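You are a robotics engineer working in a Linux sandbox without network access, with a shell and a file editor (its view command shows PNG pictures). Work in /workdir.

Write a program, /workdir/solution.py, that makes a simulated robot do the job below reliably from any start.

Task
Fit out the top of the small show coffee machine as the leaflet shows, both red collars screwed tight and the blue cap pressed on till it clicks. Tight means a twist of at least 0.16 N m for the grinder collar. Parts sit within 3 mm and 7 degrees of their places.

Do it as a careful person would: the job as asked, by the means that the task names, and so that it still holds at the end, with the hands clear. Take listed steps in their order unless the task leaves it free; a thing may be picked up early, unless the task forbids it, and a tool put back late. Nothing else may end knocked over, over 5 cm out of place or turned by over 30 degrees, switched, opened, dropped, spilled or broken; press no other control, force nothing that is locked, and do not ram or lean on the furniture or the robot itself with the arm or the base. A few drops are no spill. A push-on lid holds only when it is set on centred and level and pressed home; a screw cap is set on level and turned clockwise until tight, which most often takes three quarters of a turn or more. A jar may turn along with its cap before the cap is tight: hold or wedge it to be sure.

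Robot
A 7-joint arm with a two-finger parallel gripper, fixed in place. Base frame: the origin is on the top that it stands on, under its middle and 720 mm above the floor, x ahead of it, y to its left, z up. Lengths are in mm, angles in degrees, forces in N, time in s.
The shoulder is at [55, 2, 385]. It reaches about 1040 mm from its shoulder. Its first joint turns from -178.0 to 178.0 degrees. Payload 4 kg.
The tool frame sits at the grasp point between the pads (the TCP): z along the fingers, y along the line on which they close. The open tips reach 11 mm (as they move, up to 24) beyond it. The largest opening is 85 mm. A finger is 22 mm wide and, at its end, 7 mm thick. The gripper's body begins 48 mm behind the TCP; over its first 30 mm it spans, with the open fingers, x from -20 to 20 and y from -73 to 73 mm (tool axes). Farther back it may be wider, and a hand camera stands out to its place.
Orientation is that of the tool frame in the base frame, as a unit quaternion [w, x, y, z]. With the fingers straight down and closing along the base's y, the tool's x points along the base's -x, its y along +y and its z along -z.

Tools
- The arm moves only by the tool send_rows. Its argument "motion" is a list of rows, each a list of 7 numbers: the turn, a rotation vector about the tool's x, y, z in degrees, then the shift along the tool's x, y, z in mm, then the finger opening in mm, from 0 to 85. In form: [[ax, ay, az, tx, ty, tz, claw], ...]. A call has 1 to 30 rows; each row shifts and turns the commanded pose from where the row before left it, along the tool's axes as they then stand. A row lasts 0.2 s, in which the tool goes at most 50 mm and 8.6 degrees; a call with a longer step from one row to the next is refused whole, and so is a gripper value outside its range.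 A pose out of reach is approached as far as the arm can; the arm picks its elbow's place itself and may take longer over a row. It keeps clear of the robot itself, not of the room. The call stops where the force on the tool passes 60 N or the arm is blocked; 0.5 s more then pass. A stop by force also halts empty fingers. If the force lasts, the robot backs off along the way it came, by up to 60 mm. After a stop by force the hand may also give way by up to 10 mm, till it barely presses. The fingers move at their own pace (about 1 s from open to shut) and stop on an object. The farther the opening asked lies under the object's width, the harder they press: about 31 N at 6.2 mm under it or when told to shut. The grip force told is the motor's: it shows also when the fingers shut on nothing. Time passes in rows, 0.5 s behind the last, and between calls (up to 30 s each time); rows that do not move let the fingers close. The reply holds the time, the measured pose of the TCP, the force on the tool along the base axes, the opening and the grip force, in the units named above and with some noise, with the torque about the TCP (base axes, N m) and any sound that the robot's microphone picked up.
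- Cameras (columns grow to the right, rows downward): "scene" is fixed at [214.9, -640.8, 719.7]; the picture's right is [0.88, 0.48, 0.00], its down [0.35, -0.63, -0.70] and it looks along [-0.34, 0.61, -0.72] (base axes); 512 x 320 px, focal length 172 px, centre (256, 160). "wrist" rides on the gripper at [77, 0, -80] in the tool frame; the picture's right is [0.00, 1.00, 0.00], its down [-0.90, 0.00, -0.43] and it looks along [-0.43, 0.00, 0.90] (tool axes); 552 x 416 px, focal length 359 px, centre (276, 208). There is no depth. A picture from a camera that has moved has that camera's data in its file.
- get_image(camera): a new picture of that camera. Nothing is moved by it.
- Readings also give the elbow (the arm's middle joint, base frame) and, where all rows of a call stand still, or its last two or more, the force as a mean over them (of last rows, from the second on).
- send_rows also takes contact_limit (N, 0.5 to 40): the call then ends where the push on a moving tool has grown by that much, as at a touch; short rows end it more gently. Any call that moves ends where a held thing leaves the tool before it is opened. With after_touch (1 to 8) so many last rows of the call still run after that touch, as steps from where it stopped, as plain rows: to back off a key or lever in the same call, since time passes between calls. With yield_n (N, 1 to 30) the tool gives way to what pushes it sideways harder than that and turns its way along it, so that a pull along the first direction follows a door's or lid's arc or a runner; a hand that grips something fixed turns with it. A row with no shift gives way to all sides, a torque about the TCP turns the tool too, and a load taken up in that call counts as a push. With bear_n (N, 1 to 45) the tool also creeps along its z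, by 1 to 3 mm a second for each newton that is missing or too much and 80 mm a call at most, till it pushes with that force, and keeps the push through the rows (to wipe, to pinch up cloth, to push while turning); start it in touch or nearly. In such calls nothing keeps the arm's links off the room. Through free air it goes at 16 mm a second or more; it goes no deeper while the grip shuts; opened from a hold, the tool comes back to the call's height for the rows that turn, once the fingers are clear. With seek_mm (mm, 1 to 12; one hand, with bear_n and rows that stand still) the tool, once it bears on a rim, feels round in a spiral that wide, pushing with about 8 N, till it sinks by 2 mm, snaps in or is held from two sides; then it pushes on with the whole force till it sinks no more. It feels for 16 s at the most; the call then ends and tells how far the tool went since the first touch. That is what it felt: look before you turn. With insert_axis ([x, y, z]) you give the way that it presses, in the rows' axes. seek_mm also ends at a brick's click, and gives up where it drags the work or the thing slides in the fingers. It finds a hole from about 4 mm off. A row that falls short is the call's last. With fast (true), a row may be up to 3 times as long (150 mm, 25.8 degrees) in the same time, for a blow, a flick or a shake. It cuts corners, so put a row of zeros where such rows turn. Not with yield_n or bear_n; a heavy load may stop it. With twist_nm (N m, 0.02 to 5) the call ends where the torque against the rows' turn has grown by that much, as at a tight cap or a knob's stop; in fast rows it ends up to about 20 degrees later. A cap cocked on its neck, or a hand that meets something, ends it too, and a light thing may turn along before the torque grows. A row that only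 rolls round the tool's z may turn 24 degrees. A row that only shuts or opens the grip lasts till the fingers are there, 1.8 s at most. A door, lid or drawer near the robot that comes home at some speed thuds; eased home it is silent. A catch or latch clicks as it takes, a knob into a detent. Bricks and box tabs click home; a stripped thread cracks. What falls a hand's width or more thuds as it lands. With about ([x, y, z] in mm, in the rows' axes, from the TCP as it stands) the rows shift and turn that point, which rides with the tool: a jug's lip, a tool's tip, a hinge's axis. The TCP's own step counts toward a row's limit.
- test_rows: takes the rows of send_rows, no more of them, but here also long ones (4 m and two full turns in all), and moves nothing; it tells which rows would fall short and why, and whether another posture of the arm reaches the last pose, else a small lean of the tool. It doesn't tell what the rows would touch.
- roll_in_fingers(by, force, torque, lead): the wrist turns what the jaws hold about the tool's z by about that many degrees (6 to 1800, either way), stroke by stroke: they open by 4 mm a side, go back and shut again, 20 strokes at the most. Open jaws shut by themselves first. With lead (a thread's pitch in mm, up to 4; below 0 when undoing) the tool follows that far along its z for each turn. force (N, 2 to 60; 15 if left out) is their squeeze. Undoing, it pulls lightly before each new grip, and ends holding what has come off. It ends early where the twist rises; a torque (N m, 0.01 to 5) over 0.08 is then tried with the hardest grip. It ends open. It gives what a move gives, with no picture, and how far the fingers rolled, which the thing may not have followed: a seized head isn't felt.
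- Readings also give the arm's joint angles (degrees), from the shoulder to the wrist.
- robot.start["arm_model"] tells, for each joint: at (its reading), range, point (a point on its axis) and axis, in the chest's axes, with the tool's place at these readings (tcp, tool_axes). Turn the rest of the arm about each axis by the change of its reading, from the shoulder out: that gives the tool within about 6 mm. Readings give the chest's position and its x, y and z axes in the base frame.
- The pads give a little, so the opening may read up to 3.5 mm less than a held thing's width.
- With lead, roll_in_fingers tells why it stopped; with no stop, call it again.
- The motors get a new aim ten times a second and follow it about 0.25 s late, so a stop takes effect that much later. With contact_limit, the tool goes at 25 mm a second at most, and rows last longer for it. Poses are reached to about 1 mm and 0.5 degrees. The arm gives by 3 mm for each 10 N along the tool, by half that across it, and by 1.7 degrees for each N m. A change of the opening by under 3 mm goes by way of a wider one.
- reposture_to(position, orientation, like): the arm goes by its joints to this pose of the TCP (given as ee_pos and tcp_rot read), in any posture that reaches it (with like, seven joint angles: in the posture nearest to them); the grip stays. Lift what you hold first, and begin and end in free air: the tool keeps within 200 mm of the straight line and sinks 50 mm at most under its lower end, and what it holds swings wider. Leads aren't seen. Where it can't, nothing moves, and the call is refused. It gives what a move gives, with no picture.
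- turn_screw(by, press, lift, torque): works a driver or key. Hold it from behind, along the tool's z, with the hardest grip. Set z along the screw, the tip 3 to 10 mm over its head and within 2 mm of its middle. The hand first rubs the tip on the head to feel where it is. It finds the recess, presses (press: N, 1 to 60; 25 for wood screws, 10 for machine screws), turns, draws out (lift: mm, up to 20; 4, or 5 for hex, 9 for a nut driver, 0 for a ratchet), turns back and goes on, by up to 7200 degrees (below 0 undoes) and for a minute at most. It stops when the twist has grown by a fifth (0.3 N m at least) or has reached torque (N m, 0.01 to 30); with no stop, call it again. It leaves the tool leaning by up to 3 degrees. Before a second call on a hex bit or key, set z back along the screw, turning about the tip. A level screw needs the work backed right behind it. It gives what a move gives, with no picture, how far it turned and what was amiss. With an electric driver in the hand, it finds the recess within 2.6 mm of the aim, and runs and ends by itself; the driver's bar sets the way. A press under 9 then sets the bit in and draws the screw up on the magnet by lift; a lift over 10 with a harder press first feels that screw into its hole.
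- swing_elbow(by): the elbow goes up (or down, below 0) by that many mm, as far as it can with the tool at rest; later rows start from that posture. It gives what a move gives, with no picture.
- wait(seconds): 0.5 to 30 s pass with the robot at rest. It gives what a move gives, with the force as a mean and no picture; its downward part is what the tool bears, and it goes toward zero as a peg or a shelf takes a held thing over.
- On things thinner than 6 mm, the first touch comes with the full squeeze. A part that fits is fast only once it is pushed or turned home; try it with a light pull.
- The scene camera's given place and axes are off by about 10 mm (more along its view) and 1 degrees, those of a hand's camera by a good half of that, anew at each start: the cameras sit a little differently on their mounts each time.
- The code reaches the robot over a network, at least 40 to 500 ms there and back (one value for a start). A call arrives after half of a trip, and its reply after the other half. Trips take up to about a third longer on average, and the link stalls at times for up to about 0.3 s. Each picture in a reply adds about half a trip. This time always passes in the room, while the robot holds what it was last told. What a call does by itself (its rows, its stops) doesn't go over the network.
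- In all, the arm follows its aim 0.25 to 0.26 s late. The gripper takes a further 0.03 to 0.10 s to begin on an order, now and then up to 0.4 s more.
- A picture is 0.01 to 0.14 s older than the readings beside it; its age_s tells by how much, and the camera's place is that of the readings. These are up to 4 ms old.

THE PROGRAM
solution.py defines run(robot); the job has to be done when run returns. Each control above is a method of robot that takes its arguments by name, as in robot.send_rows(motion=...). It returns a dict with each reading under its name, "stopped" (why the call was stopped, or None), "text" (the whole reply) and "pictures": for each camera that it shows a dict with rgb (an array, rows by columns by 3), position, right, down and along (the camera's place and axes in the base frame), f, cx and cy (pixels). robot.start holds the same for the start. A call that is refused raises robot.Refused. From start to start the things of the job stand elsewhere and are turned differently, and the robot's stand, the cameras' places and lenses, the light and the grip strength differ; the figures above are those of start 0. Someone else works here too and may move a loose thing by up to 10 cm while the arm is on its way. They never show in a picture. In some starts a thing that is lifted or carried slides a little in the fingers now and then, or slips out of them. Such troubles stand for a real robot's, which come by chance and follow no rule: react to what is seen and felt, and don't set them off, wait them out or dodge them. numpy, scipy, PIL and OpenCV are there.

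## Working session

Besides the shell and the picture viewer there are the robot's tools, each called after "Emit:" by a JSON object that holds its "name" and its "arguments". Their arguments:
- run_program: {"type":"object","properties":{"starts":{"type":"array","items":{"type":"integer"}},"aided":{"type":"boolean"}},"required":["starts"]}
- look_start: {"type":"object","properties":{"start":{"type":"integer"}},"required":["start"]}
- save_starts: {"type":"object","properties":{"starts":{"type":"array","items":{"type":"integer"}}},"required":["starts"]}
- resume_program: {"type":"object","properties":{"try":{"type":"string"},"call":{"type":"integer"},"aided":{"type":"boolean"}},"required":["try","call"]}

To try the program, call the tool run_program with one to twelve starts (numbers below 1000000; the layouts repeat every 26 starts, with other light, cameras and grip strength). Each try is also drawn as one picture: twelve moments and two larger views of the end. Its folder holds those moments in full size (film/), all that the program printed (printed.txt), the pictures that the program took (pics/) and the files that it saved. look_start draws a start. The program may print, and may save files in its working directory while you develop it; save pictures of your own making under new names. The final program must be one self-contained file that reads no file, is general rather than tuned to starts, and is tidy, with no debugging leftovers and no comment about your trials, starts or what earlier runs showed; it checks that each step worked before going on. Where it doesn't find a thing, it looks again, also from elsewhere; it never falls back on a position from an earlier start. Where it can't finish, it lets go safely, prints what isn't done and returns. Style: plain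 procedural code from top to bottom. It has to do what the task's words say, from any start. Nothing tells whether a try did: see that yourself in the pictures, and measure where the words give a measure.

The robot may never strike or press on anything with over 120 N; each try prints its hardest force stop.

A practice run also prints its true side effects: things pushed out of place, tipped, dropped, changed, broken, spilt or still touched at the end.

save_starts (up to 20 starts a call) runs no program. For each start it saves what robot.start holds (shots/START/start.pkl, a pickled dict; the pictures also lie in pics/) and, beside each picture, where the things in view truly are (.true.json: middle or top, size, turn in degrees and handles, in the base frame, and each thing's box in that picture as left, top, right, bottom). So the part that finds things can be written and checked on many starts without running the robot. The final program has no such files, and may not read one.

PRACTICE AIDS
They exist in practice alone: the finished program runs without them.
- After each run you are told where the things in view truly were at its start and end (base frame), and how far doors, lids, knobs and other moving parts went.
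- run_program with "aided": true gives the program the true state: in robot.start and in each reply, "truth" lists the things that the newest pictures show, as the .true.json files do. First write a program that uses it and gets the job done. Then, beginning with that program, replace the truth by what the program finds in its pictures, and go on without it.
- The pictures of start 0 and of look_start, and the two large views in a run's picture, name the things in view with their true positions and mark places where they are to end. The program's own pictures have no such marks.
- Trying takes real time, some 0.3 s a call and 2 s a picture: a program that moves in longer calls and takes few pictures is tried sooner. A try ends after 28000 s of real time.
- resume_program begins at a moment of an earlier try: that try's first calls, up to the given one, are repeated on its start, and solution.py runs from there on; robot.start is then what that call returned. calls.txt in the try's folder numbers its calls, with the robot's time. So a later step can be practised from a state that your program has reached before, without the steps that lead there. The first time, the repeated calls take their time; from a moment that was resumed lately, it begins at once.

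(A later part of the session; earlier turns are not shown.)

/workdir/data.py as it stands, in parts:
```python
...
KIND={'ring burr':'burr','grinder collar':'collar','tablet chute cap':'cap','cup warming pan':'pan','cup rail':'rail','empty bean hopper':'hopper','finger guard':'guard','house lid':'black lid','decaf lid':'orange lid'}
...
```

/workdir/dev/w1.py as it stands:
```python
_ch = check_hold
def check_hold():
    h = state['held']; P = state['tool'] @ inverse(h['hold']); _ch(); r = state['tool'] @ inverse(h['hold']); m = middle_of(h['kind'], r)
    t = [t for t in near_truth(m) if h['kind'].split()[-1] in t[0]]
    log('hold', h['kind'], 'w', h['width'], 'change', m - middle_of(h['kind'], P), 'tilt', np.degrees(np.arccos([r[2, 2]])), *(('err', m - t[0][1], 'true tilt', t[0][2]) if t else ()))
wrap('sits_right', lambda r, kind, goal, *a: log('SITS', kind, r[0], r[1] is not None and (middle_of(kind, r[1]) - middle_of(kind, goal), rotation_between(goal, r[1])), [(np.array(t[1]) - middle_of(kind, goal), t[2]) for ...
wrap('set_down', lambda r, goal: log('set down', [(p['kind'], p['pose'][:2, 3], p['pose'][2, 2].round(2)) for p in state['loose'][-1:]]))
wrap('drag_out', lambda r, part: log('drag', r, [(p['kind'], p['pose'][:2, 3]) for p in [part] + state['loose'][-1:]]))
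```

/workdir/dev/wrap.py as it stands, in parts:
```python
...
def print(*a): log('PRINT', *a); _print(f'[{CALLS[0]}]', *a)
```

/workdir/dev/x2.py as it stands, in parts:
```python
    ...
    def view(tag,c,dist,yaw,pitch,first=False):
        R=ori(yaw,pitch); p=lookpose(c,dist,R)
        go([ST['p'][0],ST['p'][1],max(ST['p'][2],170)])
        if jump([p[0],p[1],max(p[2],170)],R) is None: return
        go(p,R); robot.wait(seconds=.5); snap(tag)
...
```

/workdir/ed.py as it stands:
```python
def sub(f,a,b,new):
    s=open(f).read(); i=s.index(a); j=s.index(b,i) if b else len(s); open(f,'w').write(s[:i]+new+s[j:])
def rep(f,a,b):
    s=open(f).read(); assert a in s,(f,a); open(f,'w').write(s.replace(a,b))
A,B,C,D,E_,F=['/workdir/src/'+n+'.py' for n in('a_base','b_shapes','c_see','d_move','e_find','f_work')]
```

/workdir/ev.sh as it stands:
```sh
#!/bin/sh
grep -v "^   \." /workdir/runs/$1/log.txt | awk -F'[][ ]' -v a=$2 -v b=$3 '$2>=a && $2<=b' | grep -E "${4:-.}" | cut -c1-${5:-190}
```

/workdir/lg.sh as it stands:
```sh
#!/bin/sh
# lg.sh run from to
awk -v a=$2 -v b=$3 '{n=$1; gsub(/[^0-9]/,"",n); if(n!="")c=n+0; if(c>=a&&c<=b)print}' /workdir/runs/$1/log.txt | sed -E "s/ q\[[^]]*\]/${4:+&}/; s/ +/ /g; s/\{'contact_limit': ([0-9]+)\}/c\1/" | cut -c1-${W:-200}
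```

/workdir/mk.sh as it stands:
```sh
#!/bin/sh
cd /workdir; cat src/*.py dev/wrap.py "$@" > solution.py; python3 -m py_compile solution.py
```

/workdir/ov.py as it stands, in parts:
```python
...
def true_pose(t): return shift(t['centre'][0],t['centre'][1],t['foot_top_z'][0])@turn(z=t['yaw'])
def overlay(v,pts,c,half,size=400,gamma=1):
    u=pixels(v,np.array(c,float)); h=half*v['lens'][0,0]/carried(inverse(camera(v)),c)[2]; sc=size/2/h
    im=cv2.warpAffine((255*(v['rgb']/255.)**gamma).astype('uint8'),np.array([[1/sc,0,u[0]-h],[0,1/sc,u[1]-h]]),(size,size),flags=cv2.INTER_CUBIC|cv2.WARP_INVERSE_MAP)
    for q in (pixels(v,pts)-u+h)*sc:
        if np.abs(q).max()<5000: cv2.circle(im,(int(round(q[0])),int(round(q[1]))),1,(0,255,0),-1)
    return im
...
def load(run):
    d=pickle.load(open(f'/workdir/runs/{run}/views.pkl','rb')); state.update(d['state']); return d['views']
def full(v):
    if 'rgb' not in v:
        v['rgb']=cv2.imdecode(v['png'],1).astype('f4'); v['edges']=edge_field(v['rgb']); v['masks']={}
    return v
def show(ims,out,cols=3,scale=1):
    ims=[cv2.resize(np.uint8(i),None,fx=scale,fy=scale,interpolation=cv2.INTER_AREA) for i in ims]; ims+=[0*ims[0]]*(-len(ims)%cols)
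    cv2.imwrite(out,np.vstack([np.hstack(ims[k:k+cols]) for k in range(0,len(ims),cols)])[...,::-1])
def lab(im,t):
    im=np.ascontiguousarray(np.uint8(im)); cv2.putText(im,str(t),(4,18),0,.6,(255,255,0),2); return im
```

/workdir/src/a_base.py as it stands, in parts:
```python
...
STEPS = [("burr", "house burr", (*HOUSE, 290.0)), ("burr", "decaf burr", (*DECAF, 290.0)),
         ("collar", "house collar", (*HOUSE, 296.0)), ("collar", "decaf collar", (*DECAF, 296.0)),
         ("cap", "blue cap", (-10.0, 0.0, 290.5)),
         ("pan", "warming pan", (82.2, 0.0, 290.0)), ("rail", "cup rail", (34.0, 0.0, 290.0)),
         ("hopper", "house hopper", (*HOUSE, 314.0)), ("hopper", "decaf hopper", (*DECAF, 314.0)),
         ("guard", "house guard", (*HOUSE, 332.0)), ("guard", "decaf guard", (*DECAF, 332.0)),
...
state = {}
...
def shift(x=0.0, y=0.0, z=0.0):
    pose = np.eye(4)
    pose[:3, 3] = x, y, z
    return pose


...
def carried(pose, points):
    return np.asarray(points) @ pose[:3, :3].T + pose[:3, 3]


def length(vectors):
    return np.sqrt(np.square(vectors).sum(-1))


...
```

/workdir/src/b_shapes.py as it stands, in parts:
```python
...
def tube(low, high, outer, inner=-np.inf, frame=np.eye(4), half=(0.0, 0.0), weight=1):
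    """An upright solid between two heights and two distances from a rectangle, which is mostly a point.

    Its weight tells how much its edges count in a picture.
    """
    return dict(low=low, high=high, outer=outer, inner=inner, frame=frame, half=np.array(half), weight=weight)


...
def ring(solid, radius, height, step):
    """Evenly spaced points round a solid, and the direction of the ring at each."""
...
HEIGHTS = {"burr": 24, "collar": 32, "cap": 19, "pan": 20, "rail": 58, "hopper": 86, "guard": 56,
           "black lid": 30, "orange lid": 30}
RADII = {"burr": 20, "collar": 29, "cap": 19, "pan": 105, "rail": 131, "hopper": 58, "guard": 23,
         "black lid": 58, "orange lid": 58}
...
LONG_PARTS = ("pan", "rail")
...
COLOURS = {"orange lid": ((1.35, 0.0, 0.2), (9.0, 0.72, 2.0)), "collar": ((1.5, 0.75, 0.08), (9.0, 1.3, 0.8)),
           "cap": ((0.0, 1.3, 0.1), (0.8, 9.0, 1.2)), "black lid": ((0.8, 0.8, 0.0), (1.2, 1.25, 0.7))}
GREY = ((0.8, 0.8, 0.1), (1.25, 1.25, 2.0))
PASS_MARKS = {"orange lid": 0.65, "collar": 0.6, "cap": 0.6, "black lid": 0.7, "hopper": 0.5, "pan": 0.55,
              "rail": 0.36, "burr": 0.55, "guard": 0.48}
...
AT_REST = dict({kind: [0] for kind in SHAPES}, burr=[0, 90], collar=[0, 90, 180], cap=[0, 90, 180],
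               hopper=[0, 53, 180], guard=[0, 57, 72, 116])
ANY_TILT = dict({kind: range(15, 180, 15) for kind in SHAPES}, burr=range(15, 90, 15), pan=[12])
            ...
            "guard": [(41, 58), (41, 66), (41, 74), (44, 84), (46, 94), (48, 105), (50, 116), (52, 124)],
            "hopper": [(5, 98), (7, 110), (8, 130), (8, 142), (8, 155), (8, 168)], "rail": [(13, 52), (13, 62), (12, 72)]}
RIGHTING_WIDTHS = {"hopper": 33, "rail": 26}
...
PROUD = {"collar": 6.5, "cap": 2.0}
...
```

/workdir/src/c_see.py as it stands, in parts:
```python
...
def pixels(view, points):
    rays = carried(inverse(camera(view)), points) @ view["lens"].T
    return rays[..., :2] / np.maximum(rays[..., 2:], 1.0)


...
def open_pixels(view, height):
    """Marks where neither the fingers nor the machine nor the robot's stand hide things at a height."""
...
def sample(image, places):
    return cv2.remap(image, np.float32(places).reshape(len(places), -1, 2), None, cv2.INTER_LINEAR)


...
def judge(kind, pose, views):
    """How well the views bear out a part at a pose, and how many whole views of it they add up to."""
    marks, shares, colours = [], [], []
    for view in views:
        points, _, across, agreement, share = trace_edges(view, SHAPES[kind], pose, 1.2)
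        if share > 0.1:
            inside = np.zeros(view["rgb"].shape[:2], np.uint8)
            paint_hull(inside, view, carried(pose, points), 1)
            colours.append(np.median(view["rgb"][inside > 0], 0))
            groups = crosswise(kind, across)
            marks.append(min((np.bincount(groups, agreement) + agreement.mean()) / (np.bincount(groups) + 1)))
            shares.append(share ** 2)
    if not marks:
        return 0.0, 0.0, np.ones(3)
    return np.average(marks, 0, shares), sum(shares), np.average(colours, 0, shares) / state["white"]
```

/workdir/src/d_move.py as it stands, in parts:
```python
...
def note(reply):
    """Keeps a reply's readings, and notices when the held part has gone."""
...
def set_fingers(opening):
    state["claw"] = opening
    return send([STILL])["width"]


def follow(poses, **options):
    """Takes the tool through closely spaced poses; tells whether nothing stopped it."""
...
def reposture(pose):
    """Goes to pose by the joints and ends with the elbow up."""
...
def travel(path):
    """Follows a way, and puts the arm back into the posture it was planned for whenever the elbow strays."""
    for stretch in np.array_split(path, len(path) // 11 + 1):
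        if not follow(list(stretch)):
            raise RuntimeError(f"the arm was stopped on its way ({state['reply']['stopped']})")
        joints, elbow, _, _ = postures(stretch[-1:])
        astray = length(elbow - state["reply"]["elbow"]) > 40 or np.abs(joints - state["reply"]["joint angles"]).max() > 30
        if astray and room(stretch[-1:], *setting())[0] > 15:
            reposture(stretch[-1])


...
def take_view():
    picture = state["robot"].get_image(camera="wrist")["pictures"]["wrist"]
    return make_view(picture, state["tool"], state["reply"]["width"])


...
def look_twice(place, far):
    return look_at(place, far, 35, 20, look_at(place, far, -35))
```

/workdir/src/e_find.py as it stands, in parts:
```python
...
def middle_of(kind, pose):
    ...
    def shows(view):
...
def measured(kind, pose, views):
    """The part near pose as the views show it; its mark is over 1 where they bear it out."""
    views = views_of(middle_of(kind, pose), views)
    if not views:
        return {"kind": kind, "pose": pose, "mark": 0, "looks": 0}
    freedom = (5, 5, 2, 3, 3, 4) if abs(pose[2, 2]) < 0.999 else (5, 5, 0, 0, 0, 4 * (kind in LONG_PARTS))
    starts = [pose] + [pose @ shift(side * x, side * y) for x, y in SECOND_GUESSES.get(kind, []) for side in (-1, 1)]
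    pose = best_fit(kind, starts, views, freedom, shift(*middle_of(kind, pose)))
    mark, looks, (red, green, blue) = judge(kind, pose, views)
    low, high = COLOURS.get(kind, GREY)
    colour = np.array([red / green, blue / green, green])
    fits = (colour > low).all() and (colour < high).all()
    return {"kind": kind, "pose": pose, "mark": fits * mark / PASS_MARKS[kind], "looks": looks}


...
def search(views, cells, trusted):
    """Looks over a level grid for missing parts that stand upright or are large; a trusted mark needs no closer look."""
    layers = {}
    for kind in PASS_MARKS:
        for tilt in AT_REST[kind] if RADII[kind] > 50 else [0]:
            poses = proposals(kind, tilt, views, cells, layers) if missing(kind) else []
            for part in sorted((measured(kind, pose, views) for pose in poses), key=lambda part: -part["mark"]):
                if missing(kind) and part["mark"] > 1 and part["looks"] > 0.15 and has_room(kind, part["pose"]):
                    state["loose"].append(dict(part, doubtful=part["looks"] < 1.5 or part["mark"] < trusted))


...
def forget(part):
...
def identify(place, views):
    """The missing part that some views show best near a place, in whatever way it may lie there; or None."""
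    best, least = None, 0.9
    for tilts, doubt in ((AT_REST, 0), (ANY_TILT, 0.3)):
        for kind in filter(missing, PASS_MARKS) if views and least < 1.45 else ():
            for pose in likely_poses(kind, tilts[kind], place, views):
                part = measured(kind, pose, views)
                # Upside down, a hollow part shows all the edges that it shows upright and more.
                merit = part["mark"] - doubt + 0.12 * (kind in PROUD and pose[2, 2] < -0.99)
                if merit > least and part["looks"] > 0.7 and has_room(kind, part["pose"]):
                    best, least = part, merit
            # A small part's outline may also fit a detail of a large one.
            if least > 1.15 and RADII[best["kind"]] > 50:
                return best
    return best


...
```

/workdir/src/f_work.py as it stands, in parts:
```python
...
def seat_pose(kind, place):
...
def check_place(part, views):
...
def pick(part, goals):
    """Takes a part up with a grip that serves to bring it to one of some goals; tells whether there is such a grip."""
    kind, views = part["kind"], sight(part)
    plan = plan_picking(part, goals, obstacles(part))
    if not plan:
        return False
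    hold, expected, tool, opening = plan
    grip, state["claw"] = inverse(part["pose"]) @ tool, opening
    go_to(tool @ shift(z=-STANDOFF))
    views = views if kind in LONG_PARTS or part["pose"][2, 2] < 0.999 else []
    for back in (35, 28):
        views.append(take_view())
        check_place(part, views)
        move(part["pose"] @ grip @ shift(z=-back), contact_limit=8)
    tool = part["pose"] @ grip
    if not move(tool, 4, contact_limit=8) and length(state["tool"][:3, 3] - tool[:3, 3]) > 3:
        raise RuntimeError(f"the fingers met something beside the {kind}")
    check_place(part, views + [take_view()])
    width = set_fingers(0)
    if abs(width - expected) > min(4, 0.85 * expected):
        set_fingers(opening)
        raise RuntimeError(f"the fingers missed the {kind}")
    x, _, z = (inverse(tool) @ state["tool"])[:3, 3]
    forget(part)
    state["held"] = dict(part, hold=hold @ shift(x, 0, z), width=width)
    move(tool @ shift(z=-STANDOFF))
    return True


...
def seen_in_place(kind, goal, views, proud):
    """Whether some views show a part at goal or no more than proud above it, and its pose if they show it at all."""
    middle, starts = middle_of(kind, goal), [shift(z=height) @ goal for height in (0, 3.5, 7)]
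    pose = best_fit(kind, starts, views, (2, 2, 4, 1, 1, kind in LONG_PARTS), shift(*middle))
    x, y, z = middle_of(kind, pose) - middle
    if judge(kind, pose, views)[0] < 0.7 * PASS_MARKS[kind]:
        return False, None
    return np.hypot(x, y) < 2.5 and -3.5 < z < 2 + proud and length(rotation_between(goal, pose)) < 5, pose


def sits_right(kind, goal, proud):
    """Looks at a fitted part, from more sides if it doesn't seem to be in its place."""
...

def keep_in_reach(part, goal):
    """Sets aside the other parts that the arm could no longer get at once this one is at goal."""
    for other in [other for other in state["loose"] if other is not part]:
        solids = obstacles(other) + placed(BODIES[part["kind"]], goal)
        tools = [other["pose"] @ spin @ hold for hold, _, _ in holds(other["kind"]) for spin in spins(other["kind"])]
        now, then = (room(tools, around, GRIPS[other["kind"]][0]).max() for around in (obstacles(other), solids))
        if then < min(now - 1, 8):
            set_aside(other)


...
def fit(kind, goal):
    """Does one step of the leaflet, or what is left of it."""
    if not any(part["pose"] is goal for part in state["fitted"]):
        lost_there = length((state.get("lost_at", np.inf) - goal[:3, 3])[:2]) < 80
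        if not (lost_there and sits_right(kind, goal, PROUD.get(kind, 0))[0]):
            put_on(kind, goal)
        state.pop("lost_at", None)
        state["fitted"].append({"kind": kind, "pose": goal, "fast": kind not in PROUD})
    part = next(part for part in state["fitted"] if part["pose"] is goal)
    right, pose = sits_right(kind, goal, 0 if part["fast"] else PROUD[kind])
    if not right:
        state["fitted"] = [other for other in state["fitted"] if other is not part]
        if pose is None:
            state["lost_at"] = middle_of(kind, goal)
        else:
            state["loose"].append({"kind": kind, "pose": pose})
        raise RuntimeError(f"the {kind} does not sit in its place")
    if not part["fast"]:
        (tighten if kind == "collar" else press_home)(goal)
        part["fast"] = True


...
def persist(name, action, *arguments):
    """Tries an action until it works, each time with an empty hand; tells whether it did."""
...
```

```bash
cd /workdir && cat t_right.py dev/x6.py dev/x7.py ov.py; ls; ls tries 2>/dev/null | tail -30
```

```text
from ov import *
lay=pickle.load(open('layouts.pkl','rb'))
runs=sorted(d.split('/')[-1] for d in glob.glob('runs/02[01]_*'))
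def scene(r,kind,side):
    V=load(r); s=int(r.split('start')[1])%26
    views=[full(v) for v in V if 'survey' in v['who'] and 'examine' not in v['who']][:10]
    ym,L=lay[s]; state['loose']=[dict(kind=KIND[t['name']],pose=true_pose(t)) for t in L if t['name'] in KIND]; state['fitted']=[]; state['held']=None
    map_table(views)
    for k,name,place in STEPS:
        part=max([p for p in state['loose'] if p['kind']==k],key=lambda part: np.sign(place[1]) * part["pose"][1, 3])
        forget(part)
        if k==kind and (np.sign(place[1])!=-side or 'lid' in k): return part
        state['fitted'].append(dict(kind=k,pose=seat_pose(k,place)))
def one(a):
    kind,tilt,i=a; rng=np.random.default_rng(i); part=scene(runs[i%len(runs)],kind,(-1)**i); o=''
    while len(o)<3:
        P=shift(*part['pose'][:2,3]+rng.normal(0,30,2))@resting(kind,turn(z=rng.uniform(0,360))@turn(x=tilt))
        if distance(obstacles(),body_points(kind,P)).min()<0: continue
        q=dict(kind=kind,pose=P); state['loose'].append(q)
        o+='+' if plan_picking(q,free_spots(q),obstacles(q)) else 'd' if plan_dragging(q,obstacles(q)) else 'c' if plan_picking(q,free_spots(q),obstacles(*state['loose'])) else '-'; forget(q)
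    return o
if __name__=='__main__':
    from multiprocessing import Pool
    pool=Pool(2)
    for kind,tilt in eval(sys.argv[1]):
        t0=time.time(); o=pool.map(one,[(kind,tilt,i) for i in range(12)]); print(kind,tilt,' '.join(o),''.join(o).count('+'),'/36',int(time.time()-t0),flush=True)
def topple(kind, side, lean, tilt, drop=3, xy=None, heading=None):
    """dev: pick a part with a leaning hold and let it go tilted"""
    part = max([p for p in state['loose'] if p['kind'] == kind], key=lambda p: side * p['pose'][1, 3])
    global holds
    old = holds; hs = [h for h in old(kind) if abs(np.degrees(np.arccos(-h[0][2, 2])) - lean) < 3]
    holds = lambda k: hs
    goals = free_spots(part) if xy is None else [shift(*xy)]
    try: ok = pick(part, goals)
    finally: holds = old
    if not ok: print('no topple plan', kind); return
    hold = state['held']['hold']; solids = obstacles(); load = body_points(kind, inverse(hold))
    for g in goals:
        poses = [g @ shift(z=drop) @ resting(kind, turn(z=yaw) @ turn(x=tilt) @ s) for yaw in range(0, 360, 15) for s in [turn(z=a) for a in ((0, 180) if kind in LONG_PARTS else (0, 90, 180, 270))]]
        m = merits([p @ hold for p in poses], solids, min(85, GRIPS[kind][0] + 14))
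        if m.max() > -np.inf: break
    else: print('no topple place', kind); set_down(goals); return
    p = poses[m.argmax()]
    go_to(shift(z=HOVER) @ p @ hold); move(p @ hold, contact_limit=6); release()
    at = middle_of(kind, p) * [1, 1, 0]
    state['lost_at'] = at
    try: find(kind)
    except RuntimeError as e: print(e)
    q = state['loose'][-1]
    print('TOPPLED', kind, tilt, '->', q['kind'], middle_of(q['kind'], q['pose']), int(np.degrees(np.arccos(np.clip(q['pose'][2, 2], -1, 1)))), round(float(q['mark']), 2), near_truth(middle_of(q['kind'], q['pose']))[:1])
def prepare(robot):
    state.clear()
    state.update(robot=robot, claw=85, sounds="", mount_error=np.eye(4), held=None, loose=[], fitted=[], clutter=[])
    note(robot.start); find_machine(); survey()
def _run(robot):
    prepare(robot)
    for a in (('collar', 1, 65, 135), ('collar', -1, 50, 92), ('cap', 1, 65, 135), ('burr', 1, 50, 92), ('guard', 1, 0, 60), ('guard', -1, 58, 115), ('rail', 1, 32, 80), ('hopper', 1, 0, 50)):
        persist('topple', topple, *a)
    pickle.dump(state['loose'], open('loose.pkl', 'wb'))
import pickle,glob,sys,time
exec(''.join(open(f).read() for f in sorted(glob.glob('/workdir/src/*.py'))))
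from data import *; from sheet import sheet
np.set_printoptions(precision=2,suppress=True,linewidth=200)
def true_pose(t): return shift(t['centre'][0],t['centre'][1],t['foot_top_z'][0])@turn(z=t['yaw'])
def overlay(v,pts,c,half,size=400,gamma=1):
    u=pixels(v,np.array(c,float)); h=half*v['lens'][0,0]/carried(inverse(camera(v)),c)[2]; sc=size/2/h
    im=cv2.warpAffine((255*(v['rgb']/255.)**gamma).astype('uint8'),np.array([[1/sc,0,u[0]-h],[0,1/sc,u[1]-h]]),(size,size),flags=cv2.INTER_CUBIC|cv2.WARP_INVERSE_MAP)
    for q in (pixels(v,pts)-u+h)*sc:
        if np.abs(q).max()<5000: cv2.circle(im,(int(round(q[0])),int(round(q[1]))),1,(0,255,0),-1)
    return im
state['white']=np.array([200.,195,185]); cv2.setNumThreads(1)
def load(run):
    d=pickle.load(open(f'/workdir/runs/{run}/views.pkl','rb')); state.update(d['state']); return d['views']
def full(v):
    if 'rgb' not in v:
        v['rgb']=cv2.imdecode(v['png'],1).astype('f4'); v['edges']=edge_field(v['rgb']); v['masks']={}
    return v
def show(ims,out,cols=3,scale=1):
    ims=[cv2.resize(np.uint8(i),None,fx=scale,fy=scale,interpolation=cv2.INTER_AREA) for i in ims]; ims+=[0*ims[0]]*(-len(ims)%cols)
    cv2.imwrite(out,np.vstack([np.hstack(ims[k:k+cols]) for k in range(0,len(ims),cols)])[...,::-1])
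def lab(im,t):
    im=np.ascontiguousarray(np.uint8(im)); cv2.putText(im,str(t),(4,18),0,.6,(255,255,0),2); return im
__pycache__
ba0.py
ba1.py
bak
cal.pkl
cand.pkl
carve.py
data.py
dev
ed.py
ev.sh
g.py
inv.pkl
layouts.pkl
lg.sh
lst.py
lst2.py
meas.py
meas2.py
meas3.py
mk.sh
ov.py
pics
runs
seat.pkl
sheet.py
shots
solution.py
src
start0
t_117.py
t_128.py
t_129.py
t_cal.py
t_chk.py
t_cl.py
t_diag.py
t_drag.py
t_elb.py
t_find.py
t_g.py
t_g2.py
t_head.py
t_hold.py
t_inv.py
t_inv2.py
t_l20.py
t_l3.py
t_loc.py
t_map.py
t_odd.py
t_ov.py
t_pl.py
t_plan.py
t_r2.py
t_rail.py
t_rep.py
t_rib.py
t_right.py
t_rz.py
t_seat.py
t_seat2.py
t_x.py
vw.py
x52.npy
```

```bash
cd /workdir && export OMP_NUM_THREADS=1 OPENBLAS_NUM_THREADS=1 && cat > t_seat3.py <<'E'
from ov import *
R=pickle.load(open('seat.pkl','rb'))
rng=np.random.default_rng(0); ims=[]
for k,t in (('burr',True),('burr',False),('black lid',True),('black lid',False)):
    X=[r for r in R if r[2]==k and r[3]==t and (r[10] or not t) and (t or r[4]>1)]
    for i in rng.choice(len(X),6,replace=False):
        r=X[i]; v=full([v for v in load(r[0]) if v['call']==r[1]][0])
        cands=[seat_pose(k,p) for kk,n,p in STEPS if kk==k]
        g=min(cands,key=lambda g:length(pixels(v,middle_of(k,g))-[276,208]))
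        ims.append(lab(overlay(v,np.zeros((0,3)),middle_of(k,g),RADII[k]*1.8,220,0.7),f'{t} {r[4]:.2f}'))
show(ims,'pics/a.png',6)
E
python3 t_seat3.py
```

```text
(no output)
```

View /workdir/pics/a.png

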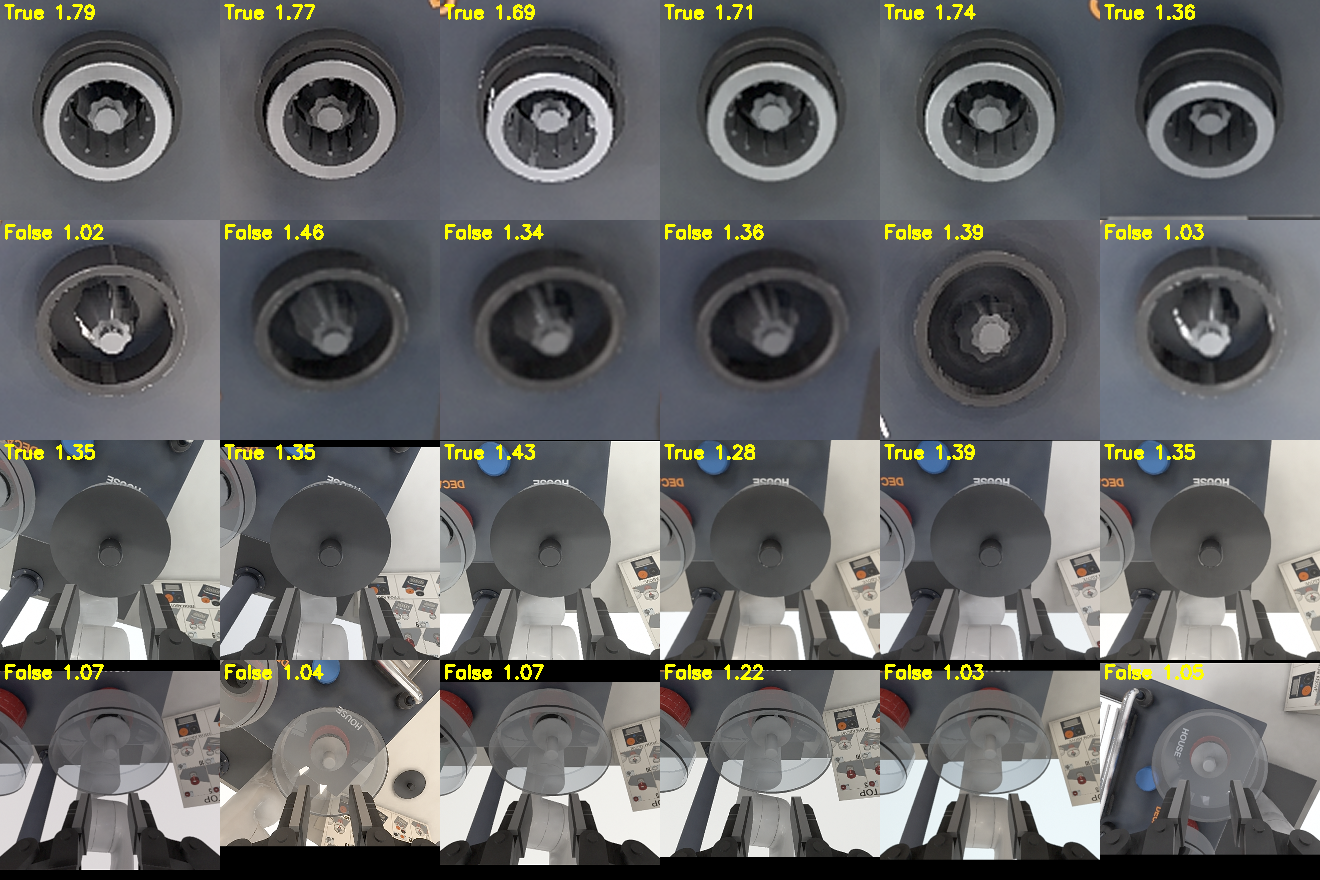

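```bash
cd /workdir && export OMP_NUM_THREADS=1 OPENBLAS_NUM_THREADS=1 && cat > t_seat4.py <<'E'
from ov import *
R=pickle.load(open('seat.pkl','rb'))
FACES={"burr":(17.2,24),"collar":(23,32),"cap":(10,18),"black lid":(42,11),"orange lid":(42,11)}
out={}
for run in sorted({r[0] for r in R}):
    V={v['call']:v for v in load(run)}
    for r in R:
        k=r[2]
        if r[0]!=run or k not in FACES or (r[3] and not r[10]): continue
        if not(length(r[5][:2])<2.5 and -3.5<r[5][2]<2+PROUD.get(k,0) and r[6]<5): continue
        v=V[r[1]]; rgb=cv2.imdecode(v['png'],1).astype('f4')
        for kk,n,p in STEPS:
            if kk!=k: continue
            g=seat_pose(k,p); mid=middle_of(k,g)
            there=any(KIND.get(t['name'])==k and length(t['centre']-mid)<9 for t in v['truth']); u=pixels(v,mid)
            if there!=r[3] or not(100<u[0]<450 and 60<u[1]<330): continue
            if k=='burr' and (len(v['fitted'])>2): continue
            pts=carried(shift(*r[5])@g,ring(tube(0,0,0),*FACES[k],3)[0])
            c=sample(rgb,pixels(v,pts)[None])[0]/state['white']
            m=np.median(c,0); out.setdefault((k,there),[]).append([m[0]/m[1],m[2]/m[1],m[1],c.mean(0)[1],c[:,1].std()/c[:,1].mean()])
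for key in sorted(out):
    print(key,len(out[key])); print(np.percentile(out[key],[0,3,50,97,100],0).T)
E
python3 t_seat4.py
```

```text
('black lid', False) 30
[[0.93 0.94 0.96 0.98 1.02]
 [1.01 1.01 1.06 1.08 1.09]
 [0.21 0.31 0.5  0.65 0.65]
 [0.38 0.41 0.56 0.65 0.67]
 [0.2  0.21 0.38 0.67 0.7 ]]
('black lid', True) 25
[[0.94 0.95 0.97 1.   1.  ]
 [1.   1.02 1.05 1.07 1.07]
 [0.2  0.22 0.28 0.32 0.32]
 [0.22 0.22 0.26 0.3  0.31]
 [0.14 0.15 0.18 0.2  0.21]]
('burr', False) 114
[[0.81 0.86 0.94 0.99 1.  ]
 [1.03 1.04 1.14 1.29 1.34]
 [0.06 0.06 0.12 0.34 0.41]
 [0.06 0.07 0.17 0.31 0.36]
 [0.19 0.2  0.44 0.65 0.68]]
('burr', True) 76
[[0.92 0.93 0.96 0.98 1.  ]
 [1.   1.03 1.06 1.09 1.1 ]
 [0.24 0.5  0.81 1.08 1.11]
 [0.42 0.51 0.8  0.99 1.07]
 [0.02 0.04 0.08 0.54 0.68]]
('cap', False) 14
[[0.91 0.92 0.94 1.   1.  ]
 [1.02 1.05 1.12 1.17 1.17]
 [0.1  0.12 0.21 0.35 0.36]
 [0.1  0.12 0.2  0.33 0.34]
 [0.22 0.22 0.26 0.41 0.42]]
('cap', True) 66
[[0.54 0.55 0.57 0.59 0.59]
 [1.5  1.57 1.64 1.69 1.71]
 [0.5  0.53 0.7  0.82 0.88]
 [0.5  0.53 0.7  0.81 0.88]
 [0.   0.   0.01 0.01 0.01]]
('collar', False) 164
[[0.86 0.87 0.93 0.96 0.99]
 [1.03 1.08 1.12 1.23 1.26]
 [0.22 0.25 0.36 0.48 0.59]
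 [0.21 0.23 0.35 0.46 0.54]
 [0.11 0.13 0.42 0.52 0.65]]
('collar', True) 149
[[0.97 1.02 2.55 2.71 2.78]
 [0.95 0.96 0.99 1.02 1.06]
 [0.2  0.25 0.32 0.38 0.48]
 [0.25 0.26 0.32 0.39 0.49]
 [0.02 0.03 0.05 0.68 0.79]]
('orange lid', False) 12
[[0.94 0.95 0.97 1.   1.  ]
 [1.05 1.05 1.07 1.08 1.09]
 [0.42 0.43 0.45 0.55 0.57]
 [0.43 0.44 0.51 0.65 0.7 ]
 [0.18 0.18 0.35 0.42 0.42]]
('orange lid', True) 25
[[1.75 1.8  1.86 1.91 1.91]
 [0.4  0.42 0.46 0.51 0.52]
 [0.47 0.49 0.56 0.65 0.66]
 [0.47 0.49 0.56 0.65 0.66]
 [0.02 0.02 0.03 0.05 0.09]]
```

```bash
cd /workdir && ls dev; grep -l "views.pkl\|loads\|load(" dev/*; for f in dev/x8.py dev/x9.py; do [ -f $f ] && echo "--$f" && cut -c1-220 $f; done; ./ev.sh 031_start132 0 9999 "PRINT|SITS cap" 150 | head -8; ./ev.sh 031_start136 340 380 "PRINT|EXAM|plan" 200 | head
```

```text
e1.py
m1.py
m2.py
m3.py
m4.py
mlib.py
old_base.py
w1.py
wrap.py
x1.py
x2.py
x3.py
x4.py
x5.py
x6.py
x7.py
x8.py
xlib.py
dev/wrap.py
--dev/x8.py
def fk(q,m):
    T=np.eye(4)
    for a,b,p,ax in zip(q,m['at'],m['point'],m['axis']): T=T@shift(*p)@turn(*np.array(ax)*(a-b))@shift(*-np.array(p))
    t=shift(*m['tcp']); t[:3,:3]=np.array(m['tool_axes']).T
    return shift(z=385)@T@t
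def _run(robot):
    state.clear()
    state.update(robot=robot, claw=85, sounds="", mount_error=np.eye(4), held=None, loose=[], fitted=[], clutter=[], machine=shift(327,50))
    note(robot.start); m=robot.start['arm_model']
    reposture(viewpoint((300, 30, TOP), 400, 0, 10))
    Q=[]
    for q in ([-50,35,-60,30,-90,105,0],[-25,40,-110,35,-60,105,0],[10,45,-150,40,-20,105,0],[50,45,-160,40,-40,105,0]):
        q=np.array(q,float)
        def f(x):
            p=fk(np.r_[q[:4],x],m); d=carried(inverse(p),[-40,160,850])-CAMERA_PLACE; return np.r_[d/length(d)-[-.3,0,.954],1e-4*(x-q[4:])]
        r=least_squares(f,q[4:],bounds=([-170,0,-170],[170,113,170]),max_nfev=25); q[4:]=r.x; Q.append(q); print(q,r.cost)
    for q1 in Q:
      for q in np.linspace(state['reply']['joint angles'],q1,5)[1:]:
        p=fk(q,m); x,y,z,w=Rotation.from_matrix(p[:3,:3]).as_quat().tolist()
        try: note(robot.reposture_to(position=p[:3,3].tolist(),orientation=[w,x,y,z],like=q.tolist()))
        except robot.Refused as e: print(e)
      take_view()
[70 143s] PRINT house burr: the burr slipped out of the fingers
[289 747s] PRINT blue cap: the cap slipped out of the fingers
[298 760s] SITS cap True (array([-0.2, -0.4,  0.3]), array([ 0.9, -0.1, -0. ])) []
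[299 760s] SITS cap True (array([-0.1, -0. ,  2.5]), array([ 0.7, -0.3,  0. ])) []
[309 781s] PRINT blue cap: the cap did not click home
[318 796s] SITS cap True (array([-0.4, -0.4, -2.1]), array([-0.4, -0.9,  0. ])) []
[328 816s] PRINT blue cap: the cap did not click home
[337 831s] SITS cap True (array([-0.4,  0.1, -1.5]), array([ 0.2, -1.2, -0. ])) []
[345 856s] plan rail ([0.0, 0.0, -1.0], 'lean', 0, 32, array([40. , 19.9]))
[356 877s] PRINT cup rail: the rail slipped out of the fingers
[374 911s] EXAMINE [518.3 293.3   0. ] [('rail', array([521.1, 294.2,  12.9]), 92, 1.29)] [('cup rail', [519.0, 294.0, 10.0], 101, -71.0)]
[376 915s] plan rail None
[378 917s] plan rail None
[378 917s] plan rail None
[378 917s] PRINT cup rail: there is no room to grip the rail
```

```bash
cd /workdir && export OMP_NUM_THREADS=1 OPENBLAS_NUM_THREADS=1 && cat > e1.py <<'E'
from ed import *
rep(F,'''    check_place(part, views + [take_view()])
    width = set_fingers(0)''','''    if kind in LONG_PARTS:
        check_place(part, views + [take_view()])
    width = set_fingers(0)''')
# colour as its own function
rep(E_,'''    mark, looks, (red, green, blue) = judge(kind, pose, views)
    low, high = COLOURS.get(kind, GREY)
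    colour = np.array([red / green, blue / green, green])
    fits = (colour > low).all() and (colour < high).all()
    return {"kind": kind, "pose": pose, "mark": fits * mark / PASS_MARKS[kind], "looks": looks}
''','''    mark, looks, coloured = judge(kind, pose, views)
    return {"kind": kind, "pose": pose, "mark": coloured * mark / PASS_MARKS[kind], "looks": looks}


def wrong_way_up(part, views):
    """Whether shading belies the pose of a collar or cap on end: only its open end is dark within the rim."""
    kind, upright = part["kind"], part["pose"][2, 2]
    if kind not in PROUD or abs(upright) < 0.98:
        return False
    top = middle_of(kind, part["pose"]) + [0, 0, HEIGHTS[kind] / 2 - 0.5]
    circles = [(shades(view, top, RADII[kind] - 7), shades(view, top, RADII[kind] - 2.5)) for view in views]
    ratios = [np.percentile(inner, 25) / np.median(rim) for inner, rim in circles if min(len(inner), len(rim)) > 30]
    return bool(ratios) and (np.median(ratios) < 0.77) == (upright > 0)
''')
rep(C,'''    """How well the views bear out a part at a pose, and how many whole views of it they add up to."""''',
 '''    """How well some views bear out a part at a pose, how many whole views they add up to, and if its colour fits."""''')
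rep(C,'''        return 0.0, 0.0, np.ones(3)
    return np.average(marks, 0, shares), sum(shares), np.average(colours, 0, shares) / state["white"]''',
'''        return 0.0, 0.0, False
    red, green, blue = np.average(colours, 0, shares) / state["white"] + 1e-6
    colour, (low, high) = np.array([red / green, blue / green, green]), COLOURS.get(kind, GREY)
    return np.average(marks, 0, shares), sum(shares), (colour > low).all() and (colour < high).all()


def shades(view, middle, radius):
    """The brightness, relative to the table, at those of 36 points on a level circle that a view shows."""
    angles = np.radians(np.arange(0, 360, 10))
    places = pixels(view, middle + radius * np.c_[np.cos(angles), np.sin(angles), 0 * angles])
    return sample(view["rgb"], places)[sample(open_pixels(view, middle[2]), places) > 0].max(1) / state["white"].max()''')
rep(E_,'''                    state["loose"].append(dict(part, doubtful=part["looks"] < 1.5 or part["mark"] < trusted))''',
'''                    doubtful = part["looks"] < 1.5 or part["mark"] < trusted or wrong_way_up(part, views)
                    state["loose"].append(dict(part, doubtful=doubtful))''')
rep(E_,'''                # Upside down, a hollow part shows all the edges that it shows upright and more.
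                merit = part["mark"] - doubt + 0.12 * (kind in PROUD and pose[2, 2] < -0.99)
''','''                merit = part["mark"] - doubt - 0.4 * wrong_way_up(part, views)
''')
rep(F,'''    if judge(kind, pose, views)[0] < 0.7 * PASS_MARKS[kind]:
        return False, None''','''    mark, _, coloured = judge(kind, pose, views)
    if mark < 0.7 * PASS_MARKS[kind] or (kind in COLOURS and not coloured):
        return False, None''')
rep(F,'''def keep_in_reach(''','''def fell_into_place(kind, goal):
    """Whether a part that was lost right over its seat has dropped into it."""
    if length((state.get("lost_at", np.inf) - goal[:3, 3])[:2]) > 80:
        return False
    views = look_twice(middle_of(kind, goal), 280)
    if not (views and seen_in_place(kind, goal, views, PROUD.get(kind, 0))[0]):
        return False
    radius, height, darkest, lightest = FACES.get(kind, (1, HEIGHTS[kind], 0, np.inf))
    face = np.concatenate([shades(view, carried(goal, [0, 0, height]), radius) for view in views])
    return darkest < face.mean() < lightest


def keep_in_reach(''')
rep(F,'''        lost_there = length((state.get("lost_at", np.inf) - goal[:3, 3])[:2]) < 80
        if not (lost_there and sits_right(kind, goal, PROUD.get(kind, 0))[0]):
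''','''        if not fell_into_place(kind, goal):
''')
rep(B,'''PASS_MARKS = {''','''# For parts whose empty seats have like edges: radius and height of a circle on them, and bounds on its brightness.
FACES = {"burr": (17.2, 24, 0.42, 9.0), "black lid": (42, 11, 0.0, 0.36)}
PASS_MARKS = {''')
rep(B,'hopper=[0, 53, 180], guard','rail=[0, 100], hopper=[0, 53, 180], guard')
rep(B,''', "rail": [(13, 52), (13, 62), (12, 72)]}''',''',
            "rail": [(13, 52), (13, 62), (12, 72), (10, 80), (8, 90), (7, 100), (7, 115)]}''')
rep(D,'''        if not follow(list(stretch)):
            raise''','''        arrived = follow(list(stretch))
        if not arrived and "robot's body" in state["reply"]["stopped"]:
            rest = stretch[length(stretch[:, :3, 3] - state["tool"][:3, 3]).argmin():]
            arrived = reposture(rest[0]) and follow(list(rest))
        if not arrived:
            raise''')
E
python3 e1.py && time python3 t_right.py "[('rail',100)]"
```

```text
rail 100 +++ +++ +++ +++ +++ +++ +++ ++c --c c++ +++ +++ 31 /36 40
real	0m40.776s
user	1m9.294s
sys	0m1.738s
```

```bash
cd /workdir && export OMP_NUM_THREADS=1 OPENBLAS_NUM_THREADS=1 && cat > mkres.py <<'E'
# mkres.py run call nsteps : resume just after a slip
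from ov import *
import base64,zlib
r,call,n=sys.argv[1],int(sys.argv[2]),int(sys.argv[3])
V=load(r); nf=len([v for v in V if v['call']<=call][-1]['fitted'])
ym,L=pickle.load(open('layouts.pkl','rb'))[int(r.split('start')[1])%26]
state['loose']=[dict(kind=KIND[t['name']],pose=true_pose(t)) for t in L if t['name'] in KIND]
for k,name,place in STEPS[:nf+1]: forget(max([p for p in state['loose'] if p['kind']==k],key=lambda part: np.sign(place[1]) * part["pose"][1, 3]))
S={k:state[k] for k in('mount_error','machine','white','table','bare','clutter','loose')}
open('dev/r.py','w').write(f'''
import base64,zlib
def _run(robot):
    state.clear()
    state.update(robot=robot, claw=85, sounds="", held=None, fitted=[])
    state.update(pickle.loads(zlib.decompress(base64.b64decode({base64.b64encode(zlib.compress(pickle.dumps(S)))!r}))))
    note(robot.start); state['lost_at']=state['tool'][:3,3]
    steps = [(name, kind, seat_pose(kind, place)) for kind, name, place in STEPS]
    state['fitted']=[dict(kind=k,pose=g,fast=True) for _,k,g in steps[:{nf}]]
    for name,kind,goal in steps[{nf}:{nf+n}]:
        print(name,persist(name,fit,kind,goal))
''')
E
python3 mkres.py 031_start136 356 1 && ./mk.sh dev/w1.py dev/r.py; sed -n 350,358p runs/031_start136/calls.txt | cut -c1-150; ./lg.sh 031_start136 353 357
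```

```text
350 867.5 s send_rows
351 867.6 s get_image
352 869.3 s send_rows
353 871.4 s send_rows
354 871.5 s get_image
355 874.2 s send_rows
356 877.0 s send_rows
357 879.2 s send_rows
358 881.8 s send_rows
 .353 871s persist/fit/put_on/pick/move send7 c8 p[479.5 281.5 61.5] F[-0.1 0.4 -0.9] tz-0.04 w32.1 
[354 871s] place True 2.24 rail [478.9 281.4 29. ] [('cup rail', [479.0, 281.0, 29.0], 0, -70.0)]
 .355 874s persist/fit/put_on/pick/set_fingers send1 p[479.5 281.5 62. ] F[-0.8 -1.3 0.8] tz0.02 w11.4 
 .356 877s persist/fit/put_on/pick/move send10 p[479.3 281.6 147.1] F[-1. 0.6 -0.1] tz-0.02 w0.2 stopped in row 10: the held thing left the tool; the commanded pose is now the measured one
[356 874s] !! ['stopped in row 10: the held thing left the tool; the commanded pose is now the measured one']
[356 877s] PRINT cup rail: the rail slipped out of the fingers
 .357 879s persist/back_off/move send5 c10 p[479.1 281. 186.5] F[-0.3 -0.4 0.7] tz-0.03 w0.2 
```

Emit:
{"name": "resume_program", "arguments": {"try": "031_start136", "call": 356, "aided": true}}

```text
start 136: the program ran to its end; ended at 1445 s after 296 calls; force stops 0; side effects: none; picture: runs/032_start136/film.png
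truly, at the start (base frame, mm): cup warming pan middle [470.0, -263.0, 10.0], turned 92.0 degrees; cup rail middle [479.0, 281.0, 29.0], turned -70.0 degrees; ring burr middle [517.0, 105.0, 12.0], turned -81.0 degrees; empty bean hopper middle [298.0, -284.0, 43.0], turned 112.0 degrees; finger guard middle [388.0, -525.0, 28.0], turned 129.0 degrees; house lid middle [264.0, -458.0, 15.0], turned 14.0 degrees; tablet chute cap middle [384.0, -429.0, 10.0], turned 169.0 degrees; grinder collar middle [357.0, -154.0, 16.0], turned 8.0 degrees; grinder collar middle [344.0, 615.0, 16.0], turned 136.0 degrees
truly, at the end (base frame, mm): cup warming pan middle [410.0, 50.0, 300.0], turned -90.0 degrees; cup rail middle [201.0, 531.0, 10.0], turned -104.0 degrees; ring burr middle [237.0, -22.0, 302.0], turned -60.0 degrees; empty bean hopper middle [298.0, -284.0, 43.0], turned 112.0 degrees; finger guard middle [388.0, -525.0, 28.0], turned 129.0 degrees; house lid middle [264.0, -458.0, 15.0], turned 14.0 degrees; empty bean hopper middle [116.0, 321.0, 43.0], turned -78.0 degrees; finger guard middle [243.0, 433.0, 28.0], turned 40.0 degrees; decaf lid middle [136.0, 557.0, 15.0], turned 164.0 degrees; tablet chute cap middle [317.0, 50.0, 300.0], turned 139.0 degrees; grinder collar middle [237.0, -22.0, 312.0], turned 78.0 degrees; grinder collar middle [237.0, 122.0, 312.0], turned 106.0 degrees; coffee bag middle [-38.0, 609.0, 108.0], turned 73.0 degrees; coffee bag middle [-68.0, 450.0, 108.0], turned 82.0 degrees
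[65] cup rail: the fingers missed the rail
[76] cup rail: the rail is no longer where it was
[245] cup rail: no grip was found on the rail
[251] cup rail: there is no room to grip the rail
[256] cup rail: there is no room to grip the rail
[291] cup rail: there is no room to grip the rail
[296] cup rail: there is no room to grip the rail
[296] cup rail False
```

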